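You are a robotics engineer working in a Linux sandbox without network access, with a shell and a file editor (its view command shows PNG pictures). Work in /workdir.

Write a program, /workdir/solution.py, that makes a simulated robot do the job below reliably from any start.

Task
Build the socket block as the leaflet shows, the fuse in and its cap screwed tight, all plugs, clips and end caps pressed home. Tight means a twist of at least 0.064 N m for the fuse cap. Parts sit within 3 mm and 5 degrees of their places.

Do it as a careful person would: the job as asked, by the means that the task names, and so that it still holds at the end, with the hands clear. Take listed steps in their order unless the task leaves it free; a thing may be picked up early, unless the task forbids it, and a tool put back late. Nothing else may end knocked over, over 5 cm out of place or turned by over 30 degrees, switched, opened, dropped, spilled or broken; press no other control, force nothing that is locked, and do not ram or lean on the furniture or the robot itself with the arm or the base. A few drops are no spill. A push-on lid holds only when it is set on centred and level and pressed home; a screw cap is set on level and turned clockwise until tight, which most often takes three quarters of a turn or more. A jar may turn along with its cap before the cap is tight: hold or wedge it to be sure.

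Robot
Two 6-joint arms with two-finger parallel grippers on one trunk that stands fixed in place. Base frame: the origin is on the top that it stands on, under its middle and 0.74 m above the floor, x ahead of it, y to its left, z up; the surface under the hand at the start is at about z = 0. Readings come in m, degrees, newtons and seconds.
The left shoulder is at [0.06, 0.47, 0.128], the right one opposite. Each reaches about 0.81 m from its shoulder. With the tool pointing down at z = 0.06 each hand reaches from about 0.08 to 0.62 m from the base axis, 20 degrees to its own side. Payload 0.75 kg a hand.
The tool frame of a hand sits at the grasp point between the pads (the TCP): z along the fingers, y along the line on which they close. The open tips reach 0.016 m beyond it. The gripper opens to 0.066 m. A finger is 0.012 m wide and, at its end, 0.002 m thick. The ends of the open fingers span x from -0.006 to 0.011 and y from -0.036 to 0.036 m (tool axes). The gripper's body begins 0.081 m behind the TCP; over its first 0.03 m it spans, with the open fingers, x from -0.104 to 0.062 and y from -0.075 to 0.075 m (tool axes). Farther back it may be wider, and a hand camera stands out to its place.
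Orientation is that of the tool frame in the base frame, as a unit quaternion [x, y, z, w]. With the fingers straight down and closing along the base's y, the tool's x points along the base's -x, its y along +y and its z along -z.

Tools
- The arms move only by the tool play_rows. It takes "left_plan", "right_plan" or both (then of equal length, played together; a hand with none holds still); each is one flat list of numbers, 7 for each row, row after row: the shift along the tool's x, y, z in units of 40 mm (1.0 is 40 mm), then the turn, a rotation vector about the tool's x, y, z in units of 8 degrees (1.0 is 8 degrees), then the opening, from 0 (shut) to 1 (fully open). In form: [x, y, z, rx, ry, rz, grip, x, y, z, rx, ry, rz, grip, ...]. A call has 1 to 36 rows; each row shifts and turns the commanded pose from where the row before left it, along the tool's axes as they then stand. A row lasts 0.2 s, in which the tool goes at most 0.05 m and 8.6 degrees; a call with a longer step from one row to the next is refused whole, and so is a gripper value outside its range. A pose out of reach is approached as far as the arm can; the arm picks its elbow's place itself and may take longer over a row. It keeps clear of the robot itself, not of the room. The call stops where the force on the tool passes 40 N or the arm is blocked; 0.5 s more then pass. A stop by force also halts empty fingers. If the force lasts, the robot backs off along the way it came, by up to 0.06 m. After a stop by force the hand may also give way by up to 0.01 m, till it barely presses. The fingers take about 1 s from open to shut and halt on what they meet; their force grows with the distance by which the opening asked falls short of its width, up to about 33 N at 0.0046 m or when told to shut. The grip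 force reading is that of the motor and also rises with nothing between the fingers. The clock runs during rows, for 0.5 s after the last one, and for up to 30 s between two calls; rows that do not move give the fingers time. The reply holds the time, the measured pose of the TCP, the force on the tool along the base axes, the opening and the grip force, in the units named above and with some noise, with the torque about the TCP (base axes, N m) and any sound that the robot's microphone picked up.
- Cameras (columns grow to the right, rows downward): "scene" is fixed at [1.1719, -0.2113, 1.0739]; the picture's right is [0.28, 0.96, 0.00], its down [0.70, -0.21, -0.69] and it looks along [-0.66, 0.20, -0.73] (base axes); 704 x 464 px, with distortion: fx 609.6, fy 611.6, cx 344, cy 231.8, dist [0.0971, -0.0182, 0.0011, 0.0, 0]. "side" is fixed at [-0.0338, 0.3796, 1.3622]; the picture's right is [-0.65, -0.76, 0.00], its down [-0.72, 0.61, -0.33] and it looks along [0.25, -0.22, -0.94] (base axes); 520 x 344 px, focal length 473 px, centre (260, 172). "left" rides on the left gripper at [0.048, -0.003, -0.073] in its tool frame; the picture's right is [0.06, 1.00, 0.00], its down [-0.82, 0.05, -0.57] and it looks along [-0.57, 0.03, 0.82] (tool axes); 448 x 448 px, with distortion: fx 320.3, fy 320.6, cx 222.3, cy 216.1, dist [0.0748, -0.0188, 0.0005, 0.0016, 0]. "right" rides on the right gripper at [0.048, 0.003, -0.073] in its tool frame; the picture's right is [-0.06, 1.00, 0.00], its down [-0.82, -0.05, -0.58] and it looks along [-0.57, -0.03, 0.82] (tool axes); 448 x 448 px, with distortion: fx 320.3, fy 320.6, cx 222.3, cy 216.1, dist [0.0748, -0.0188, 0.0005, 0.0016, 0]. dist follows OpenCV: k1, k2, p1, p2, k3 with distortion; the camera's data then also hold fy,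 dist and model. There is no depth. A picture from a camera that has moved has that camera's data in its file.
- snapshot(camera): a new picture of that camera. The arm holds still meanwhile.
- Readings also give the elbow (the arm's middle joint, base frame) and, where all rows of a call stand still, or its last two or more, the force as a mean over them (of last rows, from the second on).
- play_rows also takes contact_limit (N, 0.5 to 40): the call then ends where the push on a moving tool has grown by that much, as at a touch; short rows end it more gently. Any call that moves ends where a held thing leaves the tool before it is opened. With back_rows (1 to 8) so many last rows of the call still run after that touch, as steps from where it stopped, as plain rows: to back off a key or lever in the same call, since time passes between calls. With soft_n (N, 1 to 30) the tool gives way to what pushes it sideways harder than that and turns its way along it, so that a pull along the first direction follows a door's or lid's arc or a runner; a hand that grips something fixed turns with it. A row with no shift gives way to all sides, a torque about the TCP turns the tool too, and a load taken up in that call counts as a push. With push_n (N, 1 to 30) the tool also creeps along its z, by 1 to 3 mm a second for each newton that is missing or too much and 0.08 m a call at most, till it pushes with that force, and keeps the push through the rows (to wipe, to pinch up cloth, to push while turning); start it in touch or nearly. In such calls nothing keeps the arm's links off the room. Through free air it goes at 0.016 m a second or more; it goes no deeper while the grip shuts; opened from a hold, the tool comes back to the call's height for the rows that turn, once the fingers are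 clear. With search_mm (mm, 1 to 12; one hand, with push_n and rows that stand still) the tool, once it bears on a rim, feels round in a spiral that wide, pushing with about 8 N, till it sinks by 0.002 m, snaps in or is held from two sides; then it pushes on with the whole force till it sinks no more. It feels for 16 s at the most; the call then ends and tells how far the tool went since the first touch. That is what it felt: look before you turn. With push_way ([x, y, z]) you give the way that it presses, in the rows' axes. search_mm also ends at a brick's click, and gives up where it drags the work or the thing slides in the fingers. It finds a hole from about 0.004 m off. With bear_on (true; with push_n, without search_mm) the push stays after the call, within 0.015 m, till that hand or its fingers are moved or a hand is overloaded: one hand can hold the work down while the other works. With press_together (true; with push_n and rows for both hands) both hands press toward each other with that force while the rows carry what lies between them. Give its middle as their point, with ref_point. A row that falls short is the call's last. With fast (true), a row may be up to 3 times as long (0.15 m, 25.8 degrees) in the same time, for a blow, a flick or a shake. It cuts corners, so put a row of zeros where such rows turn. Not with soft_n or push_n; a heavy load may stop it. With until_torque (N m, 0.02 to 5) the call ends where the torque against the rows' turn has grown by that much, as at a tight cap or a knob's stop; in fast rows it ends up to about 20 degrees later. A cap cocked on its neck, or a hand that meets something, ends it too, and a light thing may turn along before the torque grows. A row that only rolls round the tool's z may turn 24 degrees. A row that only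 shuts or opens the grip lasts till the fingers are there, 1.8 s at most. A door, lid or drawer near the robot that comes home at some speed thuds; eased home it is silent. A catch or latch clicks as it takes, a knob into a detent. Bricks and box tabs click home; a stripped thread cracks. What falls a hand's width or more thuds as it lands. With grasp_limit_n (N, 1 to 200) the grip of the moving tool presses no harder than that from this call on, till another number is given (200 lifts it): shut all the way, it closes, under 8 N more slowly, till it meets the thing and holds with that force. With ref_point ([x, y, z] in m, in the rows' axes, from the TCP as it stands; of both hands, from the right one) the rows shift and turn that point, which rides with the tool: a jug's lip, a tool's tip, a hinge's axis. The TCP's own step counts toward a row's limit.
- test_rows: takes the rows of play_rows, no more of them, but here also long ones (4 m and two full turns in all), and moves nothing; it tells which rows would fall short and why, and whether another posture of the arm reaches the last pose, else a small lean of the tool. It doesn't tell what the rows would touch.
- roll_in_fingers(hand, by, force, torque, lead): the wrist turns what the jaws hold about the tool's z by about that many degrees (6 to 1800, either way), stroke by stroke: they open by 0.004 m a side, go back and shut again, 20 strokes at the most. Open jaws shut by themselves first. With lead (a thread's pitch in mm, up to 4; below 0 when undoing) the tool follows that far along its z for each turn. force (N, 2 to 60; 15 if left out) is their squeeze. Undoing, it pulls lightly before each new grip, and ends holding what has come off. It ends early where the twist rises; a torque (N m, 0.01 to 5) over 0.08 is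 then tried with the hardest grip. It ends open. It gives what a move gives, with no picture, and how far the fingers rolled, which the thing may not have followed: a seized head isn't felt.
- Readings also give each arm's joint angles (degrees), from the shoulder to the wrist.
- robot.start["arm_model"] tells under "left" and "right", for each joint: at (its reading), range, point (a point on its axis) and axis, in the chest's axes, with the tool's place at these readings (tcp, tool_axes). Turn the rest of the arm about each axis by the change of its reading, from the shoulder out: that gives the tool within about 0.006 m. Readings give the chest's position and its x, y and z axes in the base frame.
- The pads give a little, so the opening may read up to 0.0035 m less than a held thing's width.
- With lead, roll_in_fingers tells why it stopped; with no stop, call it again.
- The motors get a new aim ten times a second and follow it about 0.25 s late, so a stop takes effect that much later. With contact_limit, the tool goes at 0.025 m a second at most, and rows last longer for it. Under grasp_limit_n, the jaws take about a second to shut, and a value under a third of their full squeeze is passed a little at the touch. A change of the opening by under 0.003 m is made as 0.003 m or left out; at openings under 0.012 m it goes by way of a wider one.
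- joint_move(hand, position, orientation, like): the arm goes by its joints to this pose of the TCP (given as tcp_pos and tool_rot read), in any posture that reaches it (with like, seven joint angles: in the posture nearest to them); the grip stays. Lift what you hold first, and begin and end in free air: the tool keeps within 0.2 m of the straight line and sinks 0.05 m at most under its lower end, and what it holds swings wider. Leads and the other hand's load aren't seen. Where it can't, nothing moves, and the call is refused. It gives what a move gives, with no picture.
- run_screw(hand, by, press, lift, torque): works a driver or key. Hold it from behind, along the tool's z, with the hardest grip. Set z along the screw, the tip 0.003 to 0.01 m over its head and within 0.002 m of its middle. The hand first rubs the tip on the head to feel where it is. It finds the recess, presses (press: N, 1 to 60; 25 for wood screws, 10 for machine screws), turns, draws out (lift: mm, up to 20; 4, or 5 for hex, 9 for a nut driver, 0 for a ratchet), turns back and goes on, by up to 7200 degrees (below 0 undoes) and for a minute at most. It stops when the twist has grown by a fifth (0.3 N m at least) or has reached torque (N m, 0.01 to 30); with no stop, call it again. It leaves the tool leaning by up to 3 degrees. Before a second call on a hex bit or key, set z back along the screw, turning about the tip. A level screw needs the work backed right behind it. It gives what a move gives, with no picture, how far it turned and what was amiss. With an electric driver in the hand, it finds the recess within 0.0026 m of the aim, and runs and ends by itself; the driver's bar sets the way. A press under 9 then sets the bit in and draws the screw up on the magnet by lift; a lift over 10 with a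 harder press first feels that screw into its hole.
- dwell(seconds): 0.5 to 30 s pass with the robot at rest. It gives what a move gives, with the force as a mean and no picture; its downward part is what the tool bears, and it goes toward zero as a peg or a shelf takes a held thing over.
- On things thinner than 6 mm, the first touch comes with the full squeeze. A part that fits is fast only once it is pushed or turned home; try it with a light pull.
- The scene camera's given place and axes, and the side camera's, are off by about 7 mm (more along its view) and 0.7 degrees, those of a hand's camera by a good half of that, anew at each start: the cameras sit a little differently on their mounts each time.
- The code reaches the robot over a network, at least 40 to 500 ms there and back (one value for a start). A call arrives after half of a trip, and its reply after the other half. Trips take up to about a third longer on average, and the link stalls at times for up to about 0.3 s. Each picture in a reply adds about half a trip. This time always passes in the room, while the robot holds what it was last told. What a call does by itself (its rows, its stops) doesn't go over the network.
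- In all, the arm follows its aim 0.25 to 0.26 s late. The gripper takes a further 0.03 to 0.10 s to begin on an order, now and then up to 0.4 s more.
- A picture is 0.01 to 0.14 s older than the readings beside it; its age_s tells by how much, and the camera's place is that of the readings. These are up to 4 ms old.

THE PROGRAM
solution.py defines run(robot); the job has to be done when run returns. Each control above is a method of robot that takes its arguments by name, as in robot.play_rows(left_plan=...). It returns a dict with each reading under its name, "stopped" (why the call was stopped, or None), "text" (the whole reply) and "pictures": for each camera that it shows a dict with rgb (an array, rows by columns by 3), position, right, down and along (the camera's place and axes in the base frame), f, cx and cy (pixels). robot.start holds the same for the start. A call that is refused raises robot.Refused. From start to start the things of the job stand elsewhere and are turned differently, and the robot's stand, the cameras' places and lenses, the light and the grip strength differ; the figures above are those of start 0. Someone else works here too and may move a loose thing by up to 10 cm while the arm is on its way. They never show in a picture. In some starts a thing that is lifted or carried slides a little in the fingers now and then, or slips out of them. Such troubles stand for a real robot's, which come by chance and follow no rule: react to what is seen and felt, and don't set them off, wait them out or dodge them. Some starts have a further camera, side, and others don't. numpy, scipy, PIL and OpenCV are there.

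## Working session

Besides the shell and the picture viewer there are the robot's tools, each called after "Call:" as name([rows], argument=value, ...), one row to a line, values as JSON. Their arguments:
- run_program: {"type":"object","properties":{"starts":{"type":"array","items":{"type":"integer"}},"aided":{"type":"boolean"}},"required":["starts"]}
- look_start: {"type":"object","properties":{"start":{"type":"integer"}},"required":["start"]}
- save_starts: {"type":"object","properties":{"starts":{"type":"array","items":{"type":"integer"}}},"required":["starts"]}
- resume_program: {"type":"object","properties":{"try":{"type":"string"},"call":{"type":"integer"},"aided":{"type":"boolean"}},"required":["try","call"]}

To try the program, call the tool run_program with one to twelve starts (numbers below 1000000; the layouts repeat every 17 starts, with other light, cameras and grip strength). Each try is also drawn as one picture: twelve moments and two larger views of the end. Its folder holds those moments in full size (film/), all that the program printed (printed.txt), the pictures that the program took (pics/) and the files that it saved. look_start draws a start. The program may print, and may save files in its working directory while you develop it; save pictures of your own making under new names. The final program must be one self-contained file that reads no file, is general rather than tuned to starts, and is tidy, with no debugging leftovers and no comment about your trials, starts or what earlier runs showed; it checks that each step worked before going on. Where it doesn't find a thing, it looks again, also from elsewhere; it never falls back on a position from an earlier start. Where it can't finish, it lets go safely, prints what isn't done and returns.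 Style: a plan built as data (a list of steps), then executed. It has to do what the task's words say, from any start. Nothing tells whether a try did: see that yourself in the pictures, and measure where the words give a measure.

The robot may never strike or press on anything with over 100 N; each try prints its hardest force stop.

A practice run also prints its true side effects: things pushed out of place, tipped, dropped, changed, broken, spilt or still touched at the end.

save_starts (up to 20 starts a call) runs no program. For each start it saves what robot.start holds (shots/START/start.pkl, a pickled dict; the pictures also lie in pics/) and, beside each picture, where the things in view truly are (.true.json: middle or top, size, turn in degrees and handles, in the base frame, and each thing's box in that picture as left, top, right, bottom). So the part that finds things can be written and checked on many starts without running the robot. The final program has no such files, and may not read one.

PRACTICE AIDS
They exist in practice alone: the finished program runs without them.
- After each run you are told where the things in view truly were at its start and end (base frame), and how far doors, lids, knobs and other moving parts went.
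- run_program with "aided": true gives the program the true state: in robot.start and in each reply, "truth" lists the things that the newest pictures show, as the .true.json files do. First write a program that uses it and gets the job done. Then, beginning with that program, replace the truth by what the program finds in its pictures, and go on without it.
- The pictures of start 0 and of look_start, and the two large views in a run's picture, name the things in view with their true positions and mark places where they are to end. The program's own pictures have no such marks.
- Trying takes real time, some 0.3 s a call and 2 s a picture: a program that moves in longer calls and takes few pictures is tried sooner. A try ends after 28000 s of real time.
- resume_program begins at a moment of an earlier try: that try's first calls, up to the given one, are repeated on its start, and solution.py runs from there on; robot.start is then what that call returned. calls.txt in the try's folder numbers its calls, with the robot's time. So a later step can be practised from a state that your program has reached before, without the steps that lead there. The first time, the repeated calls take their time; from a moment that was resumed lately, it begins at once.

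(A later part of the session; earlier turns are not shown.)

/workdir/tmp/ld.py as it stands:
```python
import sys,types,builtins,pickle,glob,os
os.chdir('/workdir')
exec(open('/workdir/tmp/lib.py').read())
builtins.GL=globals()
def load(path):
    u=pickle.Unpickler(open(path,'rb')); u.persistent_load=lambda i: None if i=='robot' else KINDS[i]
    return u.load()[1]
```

View /workdir/tmp/a.png

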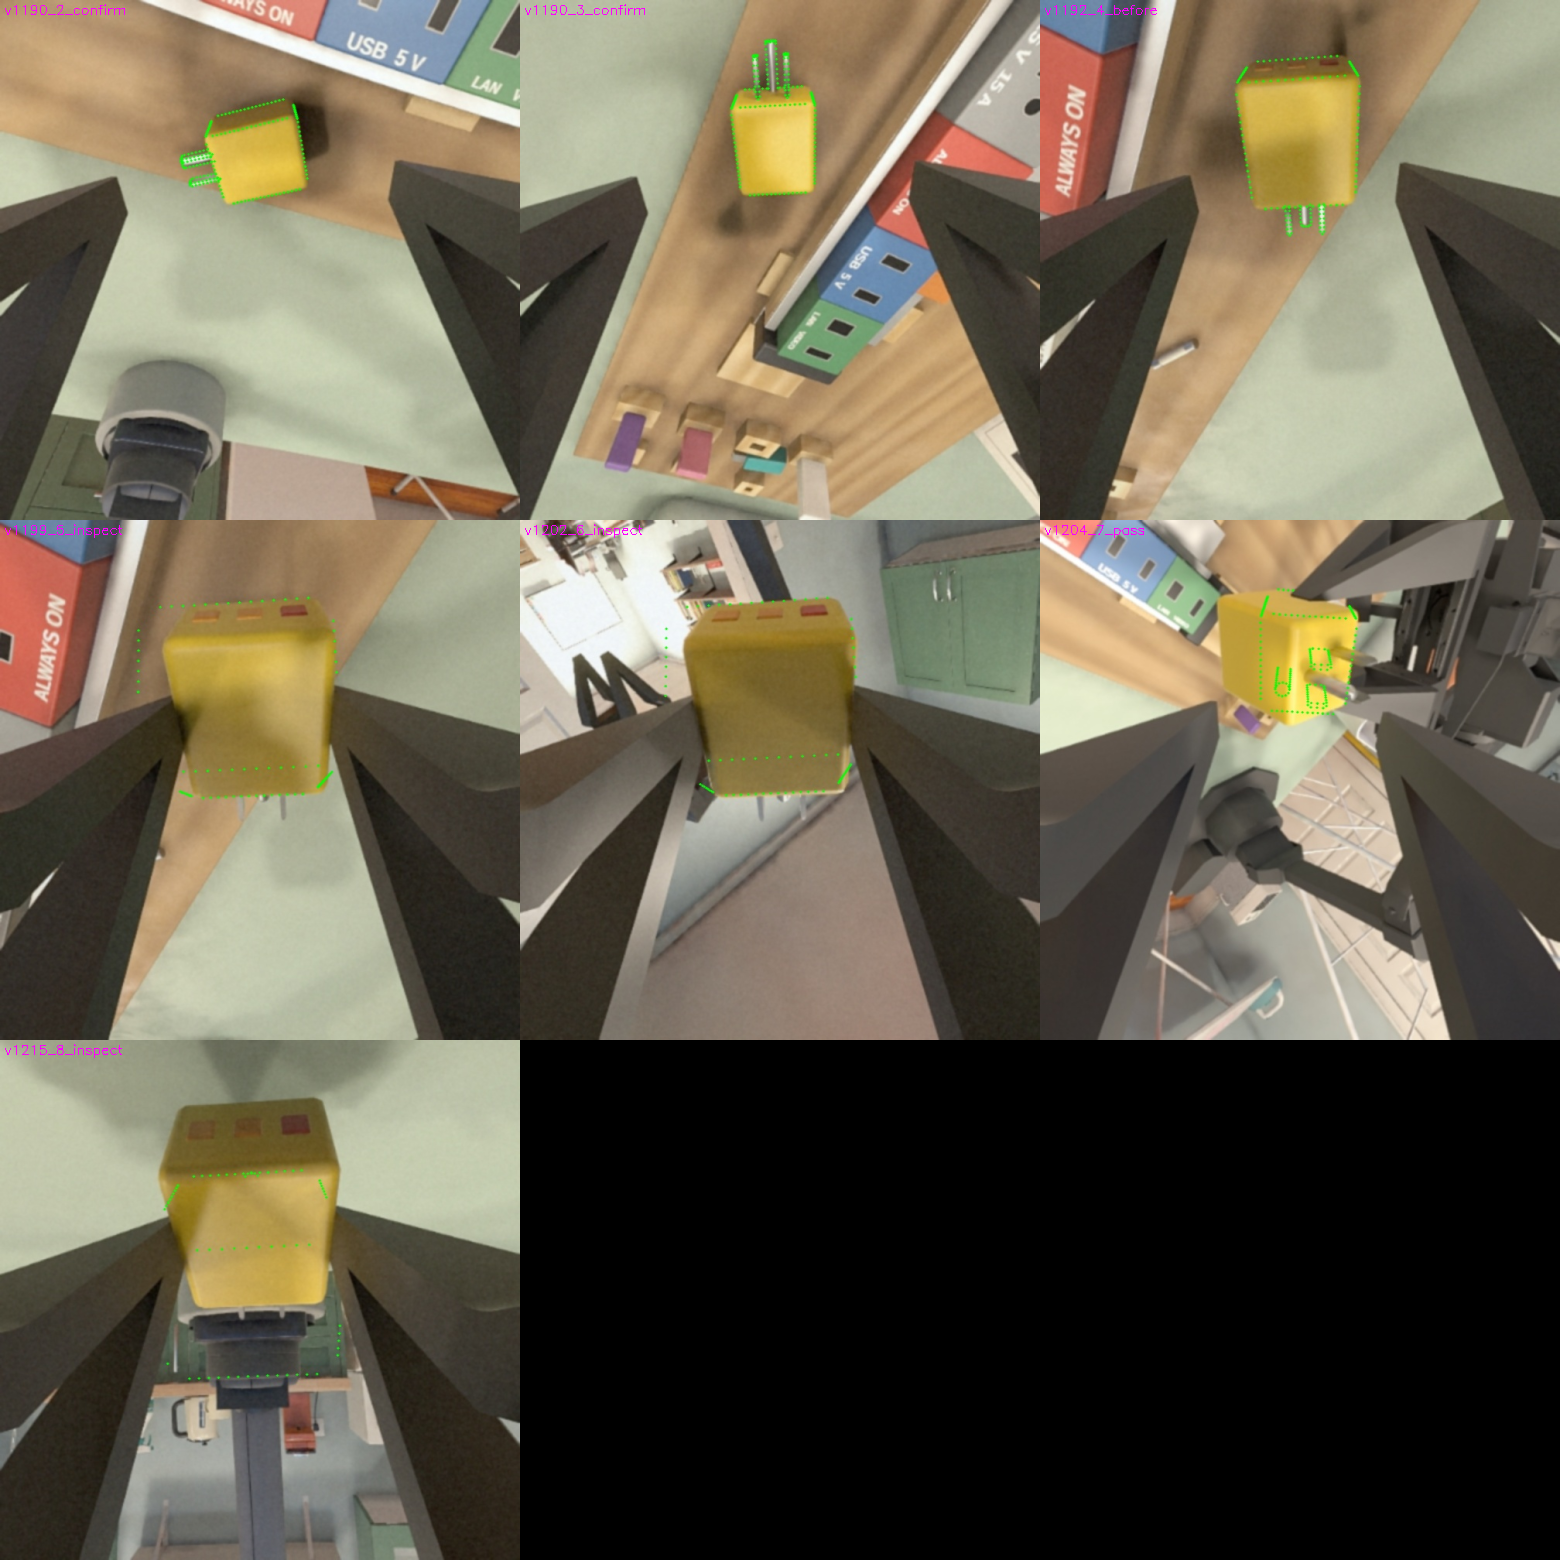

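```bash
cd /workdir; sed -n 1,250p src/g_find.py
```

```text
# ---------------------------------------------------------------- finding parts

# A tint is (log red/green, log blue/green, log brightness) in a picture that is balanced on the board's wood.
# A colour runs through three tints, from shade to glare, with a spread in hue and one in brightness.
COLOURS = {
    "table": ((-0.1, -0.12, 4.8), (-0.1, -0.11, 5.1), (-0.1, -0.11, 5.25), 0.03, 0.12),
    "board": ((0.24, -0.31, 4.5), (0.23, -0.32, 4.84), (0.22, -0.32, 4.95), 0.03, 0.12),
    "pine": ((0.27, -0.49, 4.12), (0.19, -0.39, 5.08), (0.13, -0.28, 5.3), 0.03, 0.12),
    "metal": ((0.03, -0.05, 4.7), (0, 0, 5.4), (-0.06, 0.09, 5.66), 0.03, 0.12),
    "seam": ((-0.1, -0.11, 4.9), (0.2, -0.3, 4.8), (0.02, -0.04, 5.3), 0.04, 0.25),
    "black": ((0.19, -0.24, 3.56), (0, 0, 4.17), (0.02, -0.02, 4.54), 0.035, 0.2),
    "grey": ((0.07, -0.09, 4.14), (0.02, -0.04, 4.7), (-0.01, 0, 5.12), 0.03, 0.12),
    "white": ((0.08, -0.12, 4.86), (0.01, -0.04, 5.4), (-0.02, 0, 5.55), 0.03, 0.12),
    "cream": ((0.11, -0.24, 4.71), (0.04, -0.14, 5.35), (0.02, -0.1, 5.45), 0.03, 0.2),
    "red": ((1.01, -0.38, 4.04), (0.89, -0.11, 4.8), (0.35, -0.05, 5.11), 0.05, 0.15),
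    "blue": ((-0.16, 0.28, 3.99), (-0.42, 0.43, 4.77), (-0.09, 0.18, 5.05), 0.035, 0.17),
    "green": ((-0.38, -0.49, 3.94), (-0.48, -0.36, 4.74), (-0.17, -0.17, 5.1), 0.04, 0.13),
    "yellow": ((0.22, -1.58, 4.69), (0.17, -1.12, 4.96), (0.14, -0.7, 5.16), 0.035, 0.25),
    "orange": ((0.74, -1.17, 3.86), (0.54, -0.65, 4.49), (0.42, -0.43, 4.9), 0.045, 0.3),
    "purple": ((0.31, 0.18, 4.2), (0.35, 0.52, 4.3), (0.24, 0.47, 4.9), 0.035, 0.16),
    "pink": ((0.56, 0, 4.5), (0.6, 0.13, 4.75), (0.42, 0.16, 5.3), 0.035, 0.14),
    "teal": ((-0.8, -0.08, 4.2), (-0.7, 0, 4.8), (-0.35, -0.01, 5.05), 0.04, 0.16),
}
GROUNDS = ("table", "board", "pine", "metal", "seam")
SEAM, CLUTTER = 4, 5
# The tint that stands in for a pixel that is too bright for the camera.
BURNT = np.array([0.015, -0.07, 5.43])
BINS = np.array([(-1.5, 0.03, 100), (-1.8, 0.03, 90), (2.8, 0.14, 21)])


def tints(rgb):
    rgb = rgb + 8
    return np.log(np.stack([rgb[..., 0] / rgb[..., 1], rgb[..., 2] / rgb[..., 1], rgb.mean(-1)], -1))


@functools.lru_cache(maxsize=None)
def density(colour):
    """How likely each bin is for a colour."""
    grid = np.stack(np.meshgrid(*(lo + step * (np.arange(n) + 0.5) for lo, step, n in BINS), indexing="ij"), -1).reshape(-1, 3)
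    shade, plain, glare, hue, brightness = COLOURS[colour]
    sigmas, total = np.array([hue, hue, brightness]), 0
    for mean in [*np.linspace(shade, plain, 5), *np.linspace(plain, glare, 5)]:
        d2 = (((grid - mean) / sigmas) ** 2).sum(1)
        total = total + (1 + d2 / 8) ** -5.5 + 0.015 * (1 + d2 / 48) ** -5.5
    return (0.1 * total / sigmas.prod()).astype(np.float32)


@functools.lru_cache(maxsize=None)
def evidence_table(colour):
    """From -1 to 1 for each ground and bin: how much a pixel speaks for a part of this colour."""
    own = density(colour)
    rest = 0.15 * np.max([density(c) for c in COLOURS if c != colour and c not in GROUNDS], axis=0) + 1.0
    table, board, pine, metal, seam = (density(ground) for ground in GROUNDS)
    rows = []
    for behind in (table, board + 0.1 * pine, pine + 0.1 * board, metal, seam + 0.3 * (table + board + pine)):
        rows.append((own - 2 * behind - 0.4 * rest) / (own + 2 * behind + rest))
    return np.array(rows + [np.minimum(rows[0], 0.2) * 0.5], np.float32)


def silhouette(view, solid, mask, value):
    """Paints a solid's outline into the mask."""
    points = solid.points
    if norm(solid.hi - solid.lo) > 120:
        points = np.concatenate([np.linspace(a, b, 12) for a, b in itertools.combinations(points, 2)])
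    pixels, depth = view.project(points)
    pixels = pixels[depth > 12]
    if len(pixels) > 2:
        cv2.fillConvexPoly(mask, cv2.convexHull(np.round(np.clip(pixels, -2000, 2000) * 4).astype(np.int32)), value, cv2.LINE_8, 2)


def paint(view, rail, clutter, white):
    """Notes for each pixel what lies behind it on the bare bench, and its balanced colour; returns the balance."""
    ground = np.full((view.height, view.width), CLUTTER, np.uint8)
    for kind, solids in ((0, [TABLE]), (1, BOARD.solids[:1]), (2, BOARD.solids[1:]), (3, [s.at(rail) for s in RAIL.solids]), (CLUTTER, clutter)):
        for solid in solids:
            silhouette(view, solid, ground, kind)
    sample = view.image[::4, ::4][((ground == 1) & (view.free > 0))[::4, ::4]]
    if len(sample):
        ratios = np.log((sample[:, :2] + 8) / (sample[:, 1:] + 8))
        sample = sample[((ratios > 0.03) & (ratios < 0.7)).all(1)]
    if len(sample) > 60:
        wood = np.median(sample, axis=0)
        share = 1.0 if white is None else len(sample) / (len(sample) + 1500)
        white = wood if white is None else wood ** share * white ** (1 - share)
    if white is not None:
        view.balance = np.float32((150, 118, 84) / white)
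        burnt = view.image[..., :2].min(-1) > 248
        ground[burnt & ((ground == 0) | (ground == 2)) & (view.balance[1] < 0.86)] = CLUTTER
        tint = np.where(burnt[..., None], BURNT, tints(view.image * view.balance))
        index = np.clip((tint - BINS[:, 0]) / BINS[:, 1], 0, BINS[:, 2] - 1).astype(int)
        view.bins = np.ravel_multi_index(tuple(np.moveaxis(index, -1, 0)), tuple(BINS[:, 2].astype(int))).astype(np.int32)
    view.ground = np.where((cv2.morphologyEx(ground, cv2.MORPH_GRADIENT, np.ones((3, 3))) > 0) & (ground != CLUTTER), SEAM, ground)
    return white


class Evidence:
    """What a view says of one colour, leaving out what known bodies explain."""

    def __init__(self, view, colour, known=()):
        self.view, self.colour = view, colour
        self.open = view.free.copy()
        for shape, T in (*known, *view.blockers):
            for solid in shape.solids:
                silhouette(view, solid.at(T), self.open, 0)
        self.map = evidence_table(colour)[view.ground, view.bins] * (self.open > 0)

    def outline(self):
        """A copy of the view whose picture is the evidence."""
        view = copy.copy(self.view)
        view.image = cv2.merge([cv2.GaussianBlur(100 * (1 + evidence_table(self.colour)[view.ground, view.bins]), (0, 0), 1.0)] * 3)
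        return view

    def seen(self, point, radius):
        """The share of a ball round the point that the picture shows."""
        ring = point + radius * np.array([(0, 0, 0), (1, 0, 0), (-1, 0, 0), (0, 1, 0), (0, -1, 0)]) @ self.view.pose[:3, :3].T
        pixels, depth = self.view.project(ring)
        return float((self.view.shows(pixels) & (depth > 30)).mean())

    def cover(self, shape, T):
        """The sum of evidence within the body's outline, and the outline's area, in square millimetres."""
        mask = np.zeros(self.map.shape, np.uint8)
        for solid in shape.solids:
            silhouette(self.view, solid.at(T), mask, 1)
        scale = (self.view.project(T[:3, 3])[1] / self.view.f[0]) ** 2
        return scale * float(self.map[mask > 0].sum()), scale * float((mask & self.open).sum())


SEARCH = np.stack(np.meshgrid(np.arange(-280, 330, 4.0), np.arange(-540, 552, 4.0), (8, 18, 30, 46, 75), indexing="ij"), -1)


def likely_spots(kind, evidences, count):
    """Places where several pictures agree on the part's colour, the strongest first."""
    total, weight = np.zeros(SEARCH.shape[:3], np.float32), np.zeros(SEARCH.shape[:3], np.float32)
    radius = 0.5 * np.sort(kind.half)[:2].mean()
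    for e in evidences:
        if e.view.spots is None:
            pixels, depth = e.view.project(SEARCH)
            index = np.flatnonzero(e.view.shows(pixels) & (depth > 50) & (depth < 480))
            e.view.spots = index.astype(np.int32), pixels.reshape(-1, 2)[index].astype(np.float32), float(np.median(np.r_[depth.ravel()[index], 300]))
        index, pixels, depth = e.view.spots
        if len(index):
            blurred = cv2.GaussianBlur(np.dstack([e.map, e.open.astype(np.float32)]), (0, 0), radius * e.view.f[0] / depth)
            values = e.view.sample(pixels, blurred)
            total.ravel()[index] += values[:, 0]
            weight.ravel()[index] += values[:, 1]
    merit = total / (weight + 1.0)
    flat, spots = merit.max(2), []
    for _ in range(count):
        i, j = np.unravel_index(flat.argmax(), flat.shape)
        if flat[i, j] < -0.05 + 0.15 * bool(spots):
            break
        spots.append(SEARCH[i, j, merit[i, j].argmax()])
        cv2.circle(flat, (int(j), int(i)), int((kind.half.max() + 8) / 4), -1, -1)
    return spots


def clearest(evidences, point, radius, count):
    """The pictures that show a place best, from differing sides."""
    rated = [(e.seen(point, radius) ** 2 / norm(e.view.pose[:3, 3] - point), e, unit(e.view.pose[:3, 3] - point)) for e in evidences]
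    rated, chosen = [r for r in rated if r[0] > 0.3 / 600], []
    while rated and len(chosen) < count:
        best = max(rated, key=lambda r: r[0] * min([1] + [0.3 + 2 * norm(r[2] - c[2]) for c in chosen]))
        chosen.append(best)
        rated = [r for r in rated if r is not best]
    return [c[1] for c in chosen]


@functools.lru_cache(maxsize=None)
def box_attitudes():
    """Orientations of a box that differ in outline, and which of them lie flat on a face."""
    ups = [(EX, True), (EY, True), (EZ, True)]
    for k in np.arange(40) + 0.5:
        z, a = k / 40, np.pi * (k * 0.618 % 1)
        ups.append((np.array([np.sqrt(1 - z * z) * np.cos(a), np.sqrt(1 - z * z) * np.sin(a), z]), False))
    for (a, b), tilt in itertools.product(itertools.permutations(np.eye(3), 2), (14, 30)):
        ups.append((np.cos(np.radians(tilt)) * a + np.sin(np.radians(tilt)) * b, False))
    found = [(rot(EZ, yaw) @ axes(up, (0.3, 0.5, 0.8)).T, flat) for up, flat in ups for yaw in (range(0, 180, 10) if flat else range(0, 360, 20))]
    return np.array([f[0] for f in found]), np.array([f[1] for f in found])


def rough_poses(kind, evidences, spot, count):
    """Poses of the part's body near a spot whose outlines best cover its colour in the pictures."""
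    turns, flat = box_attitudes()
    pitch = max(1.2, norm(kind.half) / 11)
    inner, outer = int(norm(kind.half) / pitch) + 1, 9
    cells = pitch * np.array(list(itertools.product(range(-inner, inner + 1), repeat=2)), np.float32)
    offsets = pitch * np.array(list(itertools.product(range(-5, 6), range(-5, 6), range(-5, 6))))
    total = np.zeros((len(turns), len(offsets)), np.float32)
    for e in evidences:
        frame = axes(spot - e.view.pose[:3, 3], EY)
        line = pitch * np.arange(-inner - outer, inner + outer + 1)
        plane = spot + line[:, None, None] * frame[:, 0] + line[None, :, None] * frame[:, 1]
        pixels, depth = e.view.project(plane)
        patch = e.view.sample(pixels, cv2.GaussianBlur(e.map, (0, 0), 0.4 * pitch * e.view.f[0] / depth.mean()))
        windows = np.lib.stride_tricks.sliding_window_view(patch, (2 * inner + 1,) * 2).reshape(-1, len(cells))
        edges = (frame.T @ turns)[:, :2] * kind.half
        normals = np.stack([-edges[:, 1], edges[:, 0]], -1)
        widths = np.abs(normals @ edges).sum(2) + 1e-6
        inside = (np.abs((normals / widths[:, :, None]).astype(np.float32) @ cells.T) <= 1).all(1)
        i, j = np.clip(np.round(offsets @ frame[:, :2] / pitch).astype(int) + outer, 0, 2 * outer).T
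        total += (inside.astype(np.float32) @ windows.T)[:, i * (2 * outer + 1) + j]
    lowest = spot[2] + offsets[:, 2] - (np.abs(turns[:, 2]) @ kind.half)[:, None]
    total = np.where(lowest > -pitch, total * np.where(flat, 1.04, 1.0)[:, None], -np.inf)
    merits, poses = total.max(1), []
    for k in np.argsort(-merits)[:150]:
        boxy = turns[k] * kind.half ** 2 @ turns[k].T
        if all(norm(boxy - other) > 0.12 * norm(kind.half) ** 2 * max(np.ptp(kind.half) / kind.half.max(), 0.1) for other, _ in poses):
            poses.append((boxy, pose(turns[k], spot + offsets[total[k].argmax()])))
        if len(poses) == count:
            break
    return [T for _, T in poses]


LOOSE, FLAT = spread(5, 5, 5, 10, 10, 10), spread(5, 5, 0.1, 0.1, 0.1, 10)
SURE = 10


def mark_contrast(kind, T, view, blockers):
    """How much brighter the bright points of the part's mark are than the dark ones, or 0 where they do not show."""
    points, eye = apply(T, kind.mark.reshape(-1, 3)), view.pose[:3, 3]
    pixels = view.project(points)[0]
    facing = unit(eye - points[0]) @ T[:3, 2] * np.sign(kind.mark[0, 0, 2])
    if facing < 0.3 or not view.shows(pixels).all() or hidden(points, eye, blockers).any():
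        return 0.0
    mark, opposite = view.sample(pixels).reshape(2, -1).mean(1) + 8
    return float(np.clip(np.log(mark / opposite) - 0.15 * kind.is_round, -0.3, 0.3))


class Sighting:
    """A pose of a part, fitted to pictures and rated by them."""

    def __init__(self, kind, T, evidences, blockers, spans=(3, 2), cov=LOOSE):
        self.kind, self.node = kind, Node(T, cov)
        self.traces = fit([(e.view, Node(e.view.pose), kind.shape, self.node) for e in evidences], spans, blockers)
        self.T = self.node.T
        covers = np.array([e.cover(kind.shape, self.T) for e in evidences])
        self.fill = 0.4 if kind.colour == "metal" else covers[:, 0].sum() / max(covers[:, 1].sum(), 1)
        self.edges = self.node.share
        self.quality = self.fill + 2 * self.edges
        self.merit = self.node.support - 0.4 * self.node.expected + 0.04 * covers[:, 0].sum()
        if kind.mark is not None:
            self.merit += 60 * sum(mark_contrast(kind, self.T, e.view, blockers) for e in evidences)


def outlined(kind, T, evidences, blockers):
    """The pose at which the part's body best follows the border of its colour."""
    node = Node(T, LOOSE)
    fit([(e.outline(), Node(e.view.pose), kind.hull, node) for e in evidences], (6, 4, 3), blockers)
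```

```bash
cd /workdir && wc -l src/* && cat tmp/build.py && cat tmp/pv.py
```

```text
   184 src/a_geom.py
   159 src/b_shape.py
   204 src/c_models.py
   233 src/d_view.py
   112 src/e_calib.py
   231 src/f_arm.py
   383 src/g_find.py
   236 src/h_cell.py
   257 src/i_grasp.py
   321 src/j_hands.py
   529 src/k_job.py
  2849 total
import sys,glob
s=''.join(open(f).read() for f in sorted(glob.glob('/workdir/src/*.py')))
for n in sys.argv[1:]: s+='\n\n'+open('/workdir/tmp/'+n).read()
open('/workdir/solution.py','w').write(s); compile(s,'solution.py','exec')
exec(open('/workdir/tmp/ld.py').read())
import re
LOGS=[]
def log(*a): LOGS.append(' '.join(map(str,a)))
shots=note=lambda *a,**k:None
Sighting.__repr__=lambda s:f'<fill {s.fill:.2f} edges {s.edges:.2f}/{s.node.expected:.0f} q {s.quality:.2f} lead {np.min(getattr(s,"leads",[0,0])[1:],initial=99):.0f}>'
Node.__repr__=lambda s:f'<cam {s.share:.2f}/{s.expected:.0f} {"ok" if getattr(s,"trusted",0) else "UNTRUSTED"}>'
class Run:
    def __init__(s,name):
        s.d='/workdir/runs/'+name+'/'
        calls=[int(l.split()[0]) for l in open(s.d+'calls.txt') if 'snapshot' in l]
        files=sorted((f for f in glob.glob(s.d+'pics/*.png') if not os.path.basename(f).startswith('000')),key=lambda f:int(os.path.basename(f).split('_')[0]))
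        assert len(calls)==len(files),(len(calls),len(files))
        s.pics=dict(zip(calls,files)); s.trace=pickle.load(open(s.d+'trace.pkl','rb')); s.log=open(s.d+'log.txt',errors='ignore').read().split('\n')
    def job(s,k): return load(s.d+f's{k}.pkl')
    def calls(s,pat): return [int(l[1:l.index(']')]) for l in s.log if re.search(pat,l) and l.startswith('[')]
    def view(s,job,call,locate=True,blocker=False):
        f=s.pics[call]; hand=f.split('_')[-1][:-4]; arm=job.arms[HANDS.index(hand)]
        p=json.load(open(f[:-4]+'.json')); p['rgb']=cv2.imread(f)[:,:,::-1]
        v=View(p); v.arm=arm; v.q=arm.chain.inverse(v.read@inv(arm.given_mount))
        for a in job.arms:
            ts=[t for t in s.trace if t['call']<call and t['hand']==a.hand]
            if ts: a.width=ts[-1]['w']; a.q=ts[-1]['q']
        arm.q=v.q; v.opening=arm.width; v.mask_fingers(arm.mount,arm.width)
        if blocker: v.blockers=[(Hand(arm.partner.width),arm.partner.tool)]
        return job.develop(job.locate(v)) if locate else v
```

```bash
cd /workdir && cat src/j_hands.py
```

```text
# ---------------------------------------------------------------- handling parts

SNUG = spread(0.8, 0.8, 0.5, 0.7, 0.7, 1.2)
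HELD, SLID = spread(1.2, 0.6, 1.0, 0.4, 1.2, 0.4), spread(4, 0.6, 4, 0.5, 8, 0.5)
# Where a fit of a grasp starts: its spread, its penalty, and its shifts and its pitch in the tool's frame.
GRIP_GUESSES = [(HELD, 0, x, 0, 0) for x in (0, 2, -2)] + [(SLID, 4, *start) for start in (
    (0, 0, 0), (4, 0, 0), (-4, 0, 0), (0, 5, 0), (0, -4, 0), (0, 0, 12), (0, 0, -12))]
SWIVELS = [shift(PAD_MIDDLE, 0, 10) @ turn(EY, pitch) @ shift(-PAD_MIDDLE, 0, -10) for pitch in (-80, -60, -40, -25, 25, 40, 60, 80)]


class Hands(Cell):
    """Finds, takes, passes and leaves parts."""

    def watcher(self, point):
        return self.arms[int(point[1] < self.calibration.base[1, 3])]

    def circle(self, point, distance, asides):
        """Yields a growing list of pictures of a place, taken from these sides."""
        arm = self.watcher(point)
        self.park(arm.partner)
        bearing = heading(apply(self.calibration.base, arm.chain.shoulder) - point)
        views = []
        for aside in asides:
            view = self.look(arm, point, distance, bearing + aside)
            if view is not None:
                views.append(self.develop(self.locate(view)))
                yield views

    def look_round(self, point, distance, asides):
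        views = list(self.circle(point, distance, asides))
        return views[-1] if views else []

    def evidence(self, part, views):
        """What the pictures say of a part, and what may hide it."""
        known = self.bodies([part])
        return [Evidence(view, part.kind.colour, known) for view in views], [*known, (BOARD, np.eye(4)), (RAIL, self.rail)]

    def confirm(self, part):
        """Looks closely at where a loose part should be; returns whether it is there."""
        found = None
        for views in self.circle(part.T[:3, 3], 190, (-50, 50, 150, -130)):
            if len(views) > 1:
                evidences, blockers = self.evidence(part, views)
                found = identify(part.kind, part.T, evidences, blockers, np.minimum(part.leads, 1.3 * SURE))
                if found.quality < 1.9:
                    other = search(part.kind, views, self.bodies([part]))
                    found = other if other and other.quality > found.quality + 0.1 else found
                log("confirm", part.name, gap(found.T, part.T), found)
                if found.quality < 1.2 or found.quality > 1.9 and is_sure(found.leads):
                    break
        shots("confirm", views, [(part.kind.shape, found.T)])
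        if found is None or found.quality < 1.45:
            return False
        part.T, part.leads = found.T, found.leads
        return True

    def observe(self, part):
        """Brings the pose of a loose part up to date, and searches for it if it is gone."""
        if part.T is not None:
            if self.confirm(part):
                return
            part.lose(part.T)
        if part.last is not None:
            views = self.look_round(part.last * (1, 1, 0), 330, (-70, 70, 180))
            found = search(part.kind, views, self.bodies())
            log("wide look", part.name, found)
            part.T = found.T if found and found.quality > 1.3 else None
            if part.T is not None and self.confirm(part):
                return
        self.find_loose()
        if part.T is None or not self.confirm(part):
            raise Trouble(f"the {part.name} is nowhere to be seen")

    def find_loose(self):
        """Surveys the table for all that is not in its place yet; a fuse that nobody has touched is left in its holder."""
        loose = [part for part in self.parts if not part.placed and part.T is not FUSE_STORED]
        for part in loose:
            part.T, part.leads = None, 0 * part.leads
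        self.find_all(loose, self.survey())

    def carry(self, arm, T):
        """Takes the part in the hand to a pose through free air."""
        self.travel(arm, arm.solve(T @ arm.held.grasp))

    def fit_in_hand(self, part, P, tool, views, guesses=GRIP_GUESSES):
        """The merit and the node of the best pose near P for a part between the fingers of the tool."""
        pad, into_world = (tool @ PAD)[:3, 3], np.kron(np.eye(2), tool[:3, :3])
        blockers, rated = self.bodies([part]), []
        for cov, penalty, x, z, pitch in guesses:
            start = tool @ moved(inv(tool) @ P, np.array([x, 0, z, 0, pitch, 0]))
            node = Node(start, carried(into_world @ cov @ into_world.T, pad, P[:3, 3]), P)
            fit([(view, Node(view.pose), part.kind.shape, node) for view in views], (10, 7, 4, 2) if penalty else (6, 4, 3, 2), blockers)
            error = gap(node.T, P)
            merit = node.support - 0.4 * node.expected - 0.5 * error @ node.info @ error - penalty
            if part.kind.mark is not None:
                merit += 60 * sum(mark_contrast(part.kind, node.T, view, blockers) for view in views)
            rated.append((merit, node))
        return max(rated, key=lambda pair: pair[0])

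    def inspect(self, arm, views, exact=False):
        """Fits the grasp to pictures, the first from the hand's own camera, trying each way round that is still in doubt.

        Unless it is to be exact, a grasp is only changed where the part has clearly slid.
        """
        part, kind = arm.held, arm.held.kind
        tool = views[0].pose @ inv(arm.mount)
        P, width = tool @ inv(part.grasp), width_of(kind, part.grasp)
        fits = []
        for R, lead in zip(kind.lookalikes, part.leads):
            if abs(width_of(kind, R.T @ part.grasp[:3, :3]) - width) > 1.5:
                fits.append((-np.inf, None))
            else:
                fits.append(self.fit_in_hand(part, P @ pose(R), tool, views) if lead < SURE else fits[0])
        best, part.leads = weigh(kind, np.array([merit for merit, _ in fits]) - part.leads)
        fits = [fits[best]]
        if fits[0][1].share < 0.58:
            fits += [self.fit_in_hand(part, tool @ S @ inv(tool) @ fits[0][1].T, tool, views, GRIP_GUESSES[3:8]) for S in SWIVELS]
        node = max(fits, key=lambda pair: pair[0])[1]
        change = gap(node.T, P)
        if exact or max(norm(change[:3]), norm(change[3:])) > 3:
            part.grasp = inv(node.T) @ (arm.tool if exact else tool)
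        log("inspect", len(views), part.name, gap(inv(tool) @ node.T, inv(tool) @ P), f"share {node.share:.2f} of {node.expected:.0f}", f"lead {np.min(part.leads[1:], initial=99):.0f}", f"width {arm.width:.1f}", *[getattr(v, "node", "") for v in views])
        shots("inspect", views, [(kind.shape, node.T)])

    def check_grasp(self, arm):
        """Raises if the hand's camera shows that the part has slid in the fingers."""
        part, grasp, view = arm.held, arm.held.grasp, arm.snap()
        view.pose = arm.tool @ arm.mount
        self.inspect(arm, [view])
        if part.grasp is not grasp:
            raise Slip(f"the {part.name} has slid in the {arm.hand} hand")

    def watch(self, arm):
        """Pictures of the part in this hand from its own camera and, where it finds a place, from the other."""
        other, shape, P = arm.partner, arm.held.kind.shape, arm.load
        own = unit(P[:3, 3] - (arm.tool @ arm.mount)[:3, 3])
        blockers, rated = [(shape, P), (Hand(arm.width), arm.tool), *self.bodies([arm.held])], []
        for distance in (190, 260, 330):
            for q in self.sights(other, P[:3, 3] - 10 * EZ, distance, (10, 22, 34, 46, 58))[0]:
                eye = (other.place(q) @ other.mount)[:3, 3]
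                points, weight, _ = shape.facing(apply(inv(P), eye))
                shown = weight @ ~hidden(apply(P, points), eye, blockers) / weight.sum()
                rated.append((0.5 * posture_cost(q) + 3 * (own @ unit(P[:3, 3] - eye)) ** 2 - 4 * shown + distance / 100, q))
        side = self.look_from(other, [q for _, q in sorted(rated, key=lambda pair: pair[0])])
        sides = [] if side is None else [self.develop(self.locate(side))]
        return [self.glance(arm), *sides]

    def glance(self, arm):
        return self.develop(self.locate(arm.snap()))

    def sweep_for(self, arm, part, T, width):
        """How far beyond the part's sides the fingers had best open at this pose of the tool."""
        solids = self.obstacles(arm, [part])
        for sweep in (7.0, 5.5, 4.0, 3.2):
            if room_of(T[None], np.array([width]), sweep, solids, False)[0] > 0.45 * sweep:
                return min(sweep, (OPEN - width) / 2)
        return NARROW

    def close_on(self, arm, part, P, grasp, sweep):
        """Slips the open fingers over a part at pose P and shuts them; returns the grasp."""
        T, width = P @ grasp, width_of(part.kind, grasp)
        body = apply(inv(grasp), part.kind.skin)
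        reach = max(TIP + 3 - body[np.abs(body[:, 0] - PAD_MIDDLE) < 12, 2].min(), 6)
        mouth, past = T @ shift(z=-reach), T @ shift(z=min(8 - reach, 0))
        arm.follow(arm.line(mouth, 20))
        if arm.settle(mouth, min(0.3 * sweep, 1.0), slack=1 + 2 * np.abs(T[:3, 2])) and arm.ease(past, 2.2) and arm.ease(T, 1.0):
            arm.settle(T, 2.5, 3)
        error = gap(T, arm.tool)
        log("at grasp", part.name, error, "sweep", sweep, f"width {arm.width:.1f}")
        if norm(error[:3]) < 3.5:
            arm.grip(0)
            log("closed", f"{arm.width:.1f} of {width:.1f}", gap(T, arm.tool))
            if -3.5 < arm.width - width < min(0.1 * width, 2.5):
                return pinched(part.kind, inv(P) @ arm.tool)
            if part.T is not None and arm.width < 0.75 * width:
                part.lose(P)
            arm.grip(width + 2 * sweep)
        part.failures.append(grasp)
        self.withdraw(arm)
        raise Trouble(f"the {arm.hand} hand did not get the {part.name}")

    def withdraw(self, arm, distance=45):
        arm.follow(arm.line(arm.tool @ shift(z=-distance), 12))

    def take(self, arm, part, grasp):
        """Shuts the fingers on a resting part."""
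        self.park(arm.partner)
        T, width = part.T @ grasp, gape(part.kind, grasp)
        sweep = self.sweep_for(arm, part, T, width)
        arm.opening = max(width + 2 * sweep, 12.5)
        self.travel(arm, next(q for q in (arm.solve(T @ shift(z=-back)) for back in (55, 45, 35, 0)) if not np.isnan(q).any()), 2)
        view = self.glance(arm)
        found = Sighting(part.kind, part.T, *self.evidence(part, [view]), cov=SNUG)
        log("before grasp", part.name, gap(found.T, part.T), found, view.node)
        shots("before", [view], [(part.kind.shape, found.T)])
        if found.quality < 1.0 and found.node.expected > 12:
            raise Trouble(f"the {part.name} is no longer where it was")
        part.grasp = self.close_on(arm, part, found.T, grasp, sweep)
        part.last, part.T, arm.held = part.T[:3, 3], None, part

    def pick(self, arm, part, grasp):
        self.take(arm, part, grasp)
        for rise in (max(25, 75 - apply(arm.load, part.kind.skin)[:, 2].min()), part.kind.tip + 22):
            if not np.isnan(arm.solve(shift(z=rise) @ arm.tool)).any():
                break
        arm.follow(arm.line(shift(z=rise) @ arm.tool, 10), 1)
        self.inspect(arm, [self.glance(arm)])

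    def release(self, arm):
        """Opens the fingers and draws them off the part."""
        part = arm.held
        part.T = arm.load
        arm.grip(arm.width + 1 + 2 * self.sweep_for(arm, part, arm.tool, width_of(part.kind, part.grasp)))
        arm.held = None
        self.withdraw(arm)

    def lower(self, arm, T, height=12):
        """Sets the part in the hand down at a pose."""
        self.carry(arm, shift(z=height + 18) @ T)
        self.inspect(arm, [self.glance(arm)])
        T = T @ arm.held.grasp
        arm.follow(arm.line(shift(z=2.5) @ T, 12))
        arm.settle(shift(z=2.5) @ T, 0.6, slack=(1, 1, 2.5))
        for force in (0, 2, 4):
            if force == 0 or gap(arm.tool, T)[2] > 0.5:
                arm.follow(arm.line(shift(z=-0.5) @ T), force=-force * EZ)
        log("lowered", arm.held.name, gap(arm.tool, T))

    def put(self, arm, T):
        part = arm.held
        self.park(arm.partner)
        self.lower(arm, T)
        self.release(arm)
        flat = resting(part.kind, part.T)
        part.T = part.T if flat is None else flat

    def meet(self, holder, place, T):
        """Brings the held part to a place in the air, and the other tool to the pose T in the part's frame."""
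        other = holder.partner
        self.park(other)
        self.carry(holder, place)
        self.inspect(holder, [self.glance(holder)])
        self.travel(other, other.solve(holder.load @ T), 2)
        return self.glance(other)

    def hand_over(self, giver, grasp, place):
        taker, part = giver.partner, giver.held
        width = width_of(part.kind, grasp)
        taker.opening = min(width + 2 * (NARROW + 2), OPEN)
        view = self.meet(giver, place, grasp @ shift(z=-60))
        expected = giver.load
        tries = [Node(shift(*offset) @ expected, spread(2, 2, 2, 1.2, 1.2, 1.2), expected) for offset in (np.zeros(3), *3 * view.pose[:3, :2].T, *-3 * view.pose[:3, :2].T)]
        for node in tries:
            fit([(view, Node(view.pose), part.kind.shape, node)], (6, 4, 3, 2))
        seen = max(tries, key=lambda n: n.support - 0.4 * n.expected - norm(gap(n.T, expected)[:3]))
        log("hand over", part.name, gap(seen.T, expected), f"share {seen.share:.2f} of {seen.expected:.0f}", view.node, [round(float(n.share), 2) for n in tries])
        shots("pass", [view], [(part.kind.shape, seen.T)])
        correction = inv(expected) @ seen.T if seen.share > 0.45 else np.eye(4)
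        self.close_on(taker, part, expected @ correction, grasp, NARROW + 2)
        grasp = pinched(part.kind, inv(giver.load @ correction) @ taker.tool)
        giver.grip(giver.width + 1 + 2 * (NARROW + 1))
        part.grasp, giver.held, taker.held = grasp, None, part
        self.withdraw(giver, 55)
        self.park(giver)
        self.inspect(taker, [self.glance(taker)])

    def holder(self, part):
        return next((arm for arm in self.arms if arm.held is part), None)

    def set_aside(self, arm):
        """Puts the part in the hand down as it hangs, on a free place of the table."""
        part, solids = arm.held, self.obstacles()
        self.park(arm.partner)
        height = arm.load[2, 3] - apply(arm.load, part.kind.skin)[:, 2].min()
        places = np.array([pose(rot(EZ, yaw) @ arm.load[:3, :3], (x, y, height + level + 1)) for x, level in ((-160, 0), (-78, BOARD_TOP))
                           for y in range(-300, 301, 50) for yaw in range(0, 360, 30)])
        q = arm.solve(places @ part.grasp)
        cost = posture_cost(q) + posture_cost(arm.solve(shift(z=30) @ places @ part.grasp)) + np.abs(places[:, 1, 3]) / 150
        cost += 0.2 * np.maximum(40 - clearance(places[:, :3, 3] + 30 * EZ, solids, 40), 0)
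        for k in np.argsort(cost)[:60]:
            if np.isfinite(cost[k]) and self.room(arm, q[k], solids) > 0.5:
                self.lower(arm, places[k])
                self.release(arm)
                part.lose(part.T)
                return
        raise Trouble(f"no place to put the {part.name} down")

    def dislodge(self, part):
        """Gets a part out of a spot in which no hand can take it squarely."""
        cost, arm, grasp = Holds(self, part, slanting_grasps_of(part.kind), [part.T], CASUAL).direct()
        log("dislodge", part.name, cost, arm.hand)
        if not np.isfinite(cost):
            raise Trouble(f"no hand can take hold of the {part.name}")
        self.pick(arm, part, grasp)

    def fetch(self, part, goals, needs, later=None):
        """Gets the part into a hand in which it can go to one of the goals; returns that arm and that goal."""
        for _ in range(9):
            if self.holder(part) is None:
                self.observe(part)
            cost, moves = Planner(self, part, goals, needs, later).plan()
            log("plan", part.name, f"{cost:.1f}", [(what, arm.hand, round(angle_between((T @ G)[:3, 2], -EZ))) for what, arm, G, T in moves])
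            if not moves and self.holder(part):
                self.set_aside(self.holder(part))
                continue
            if not moves:
                self.dislodge(part)
                continue
            what, arm, grasp, T = moves[0]
            if what == "fit":
                self.park(arm.partner)
                return arm, T
            if what == "pick":
                self.pick(arm, part, grasp)
            elif what == "put":
                self.put(arm, T)
            else:
                self.hand_over(arm, grasp, T)
        raise Trouble(f"the {part.name} does not come to lie right in a hand")
```

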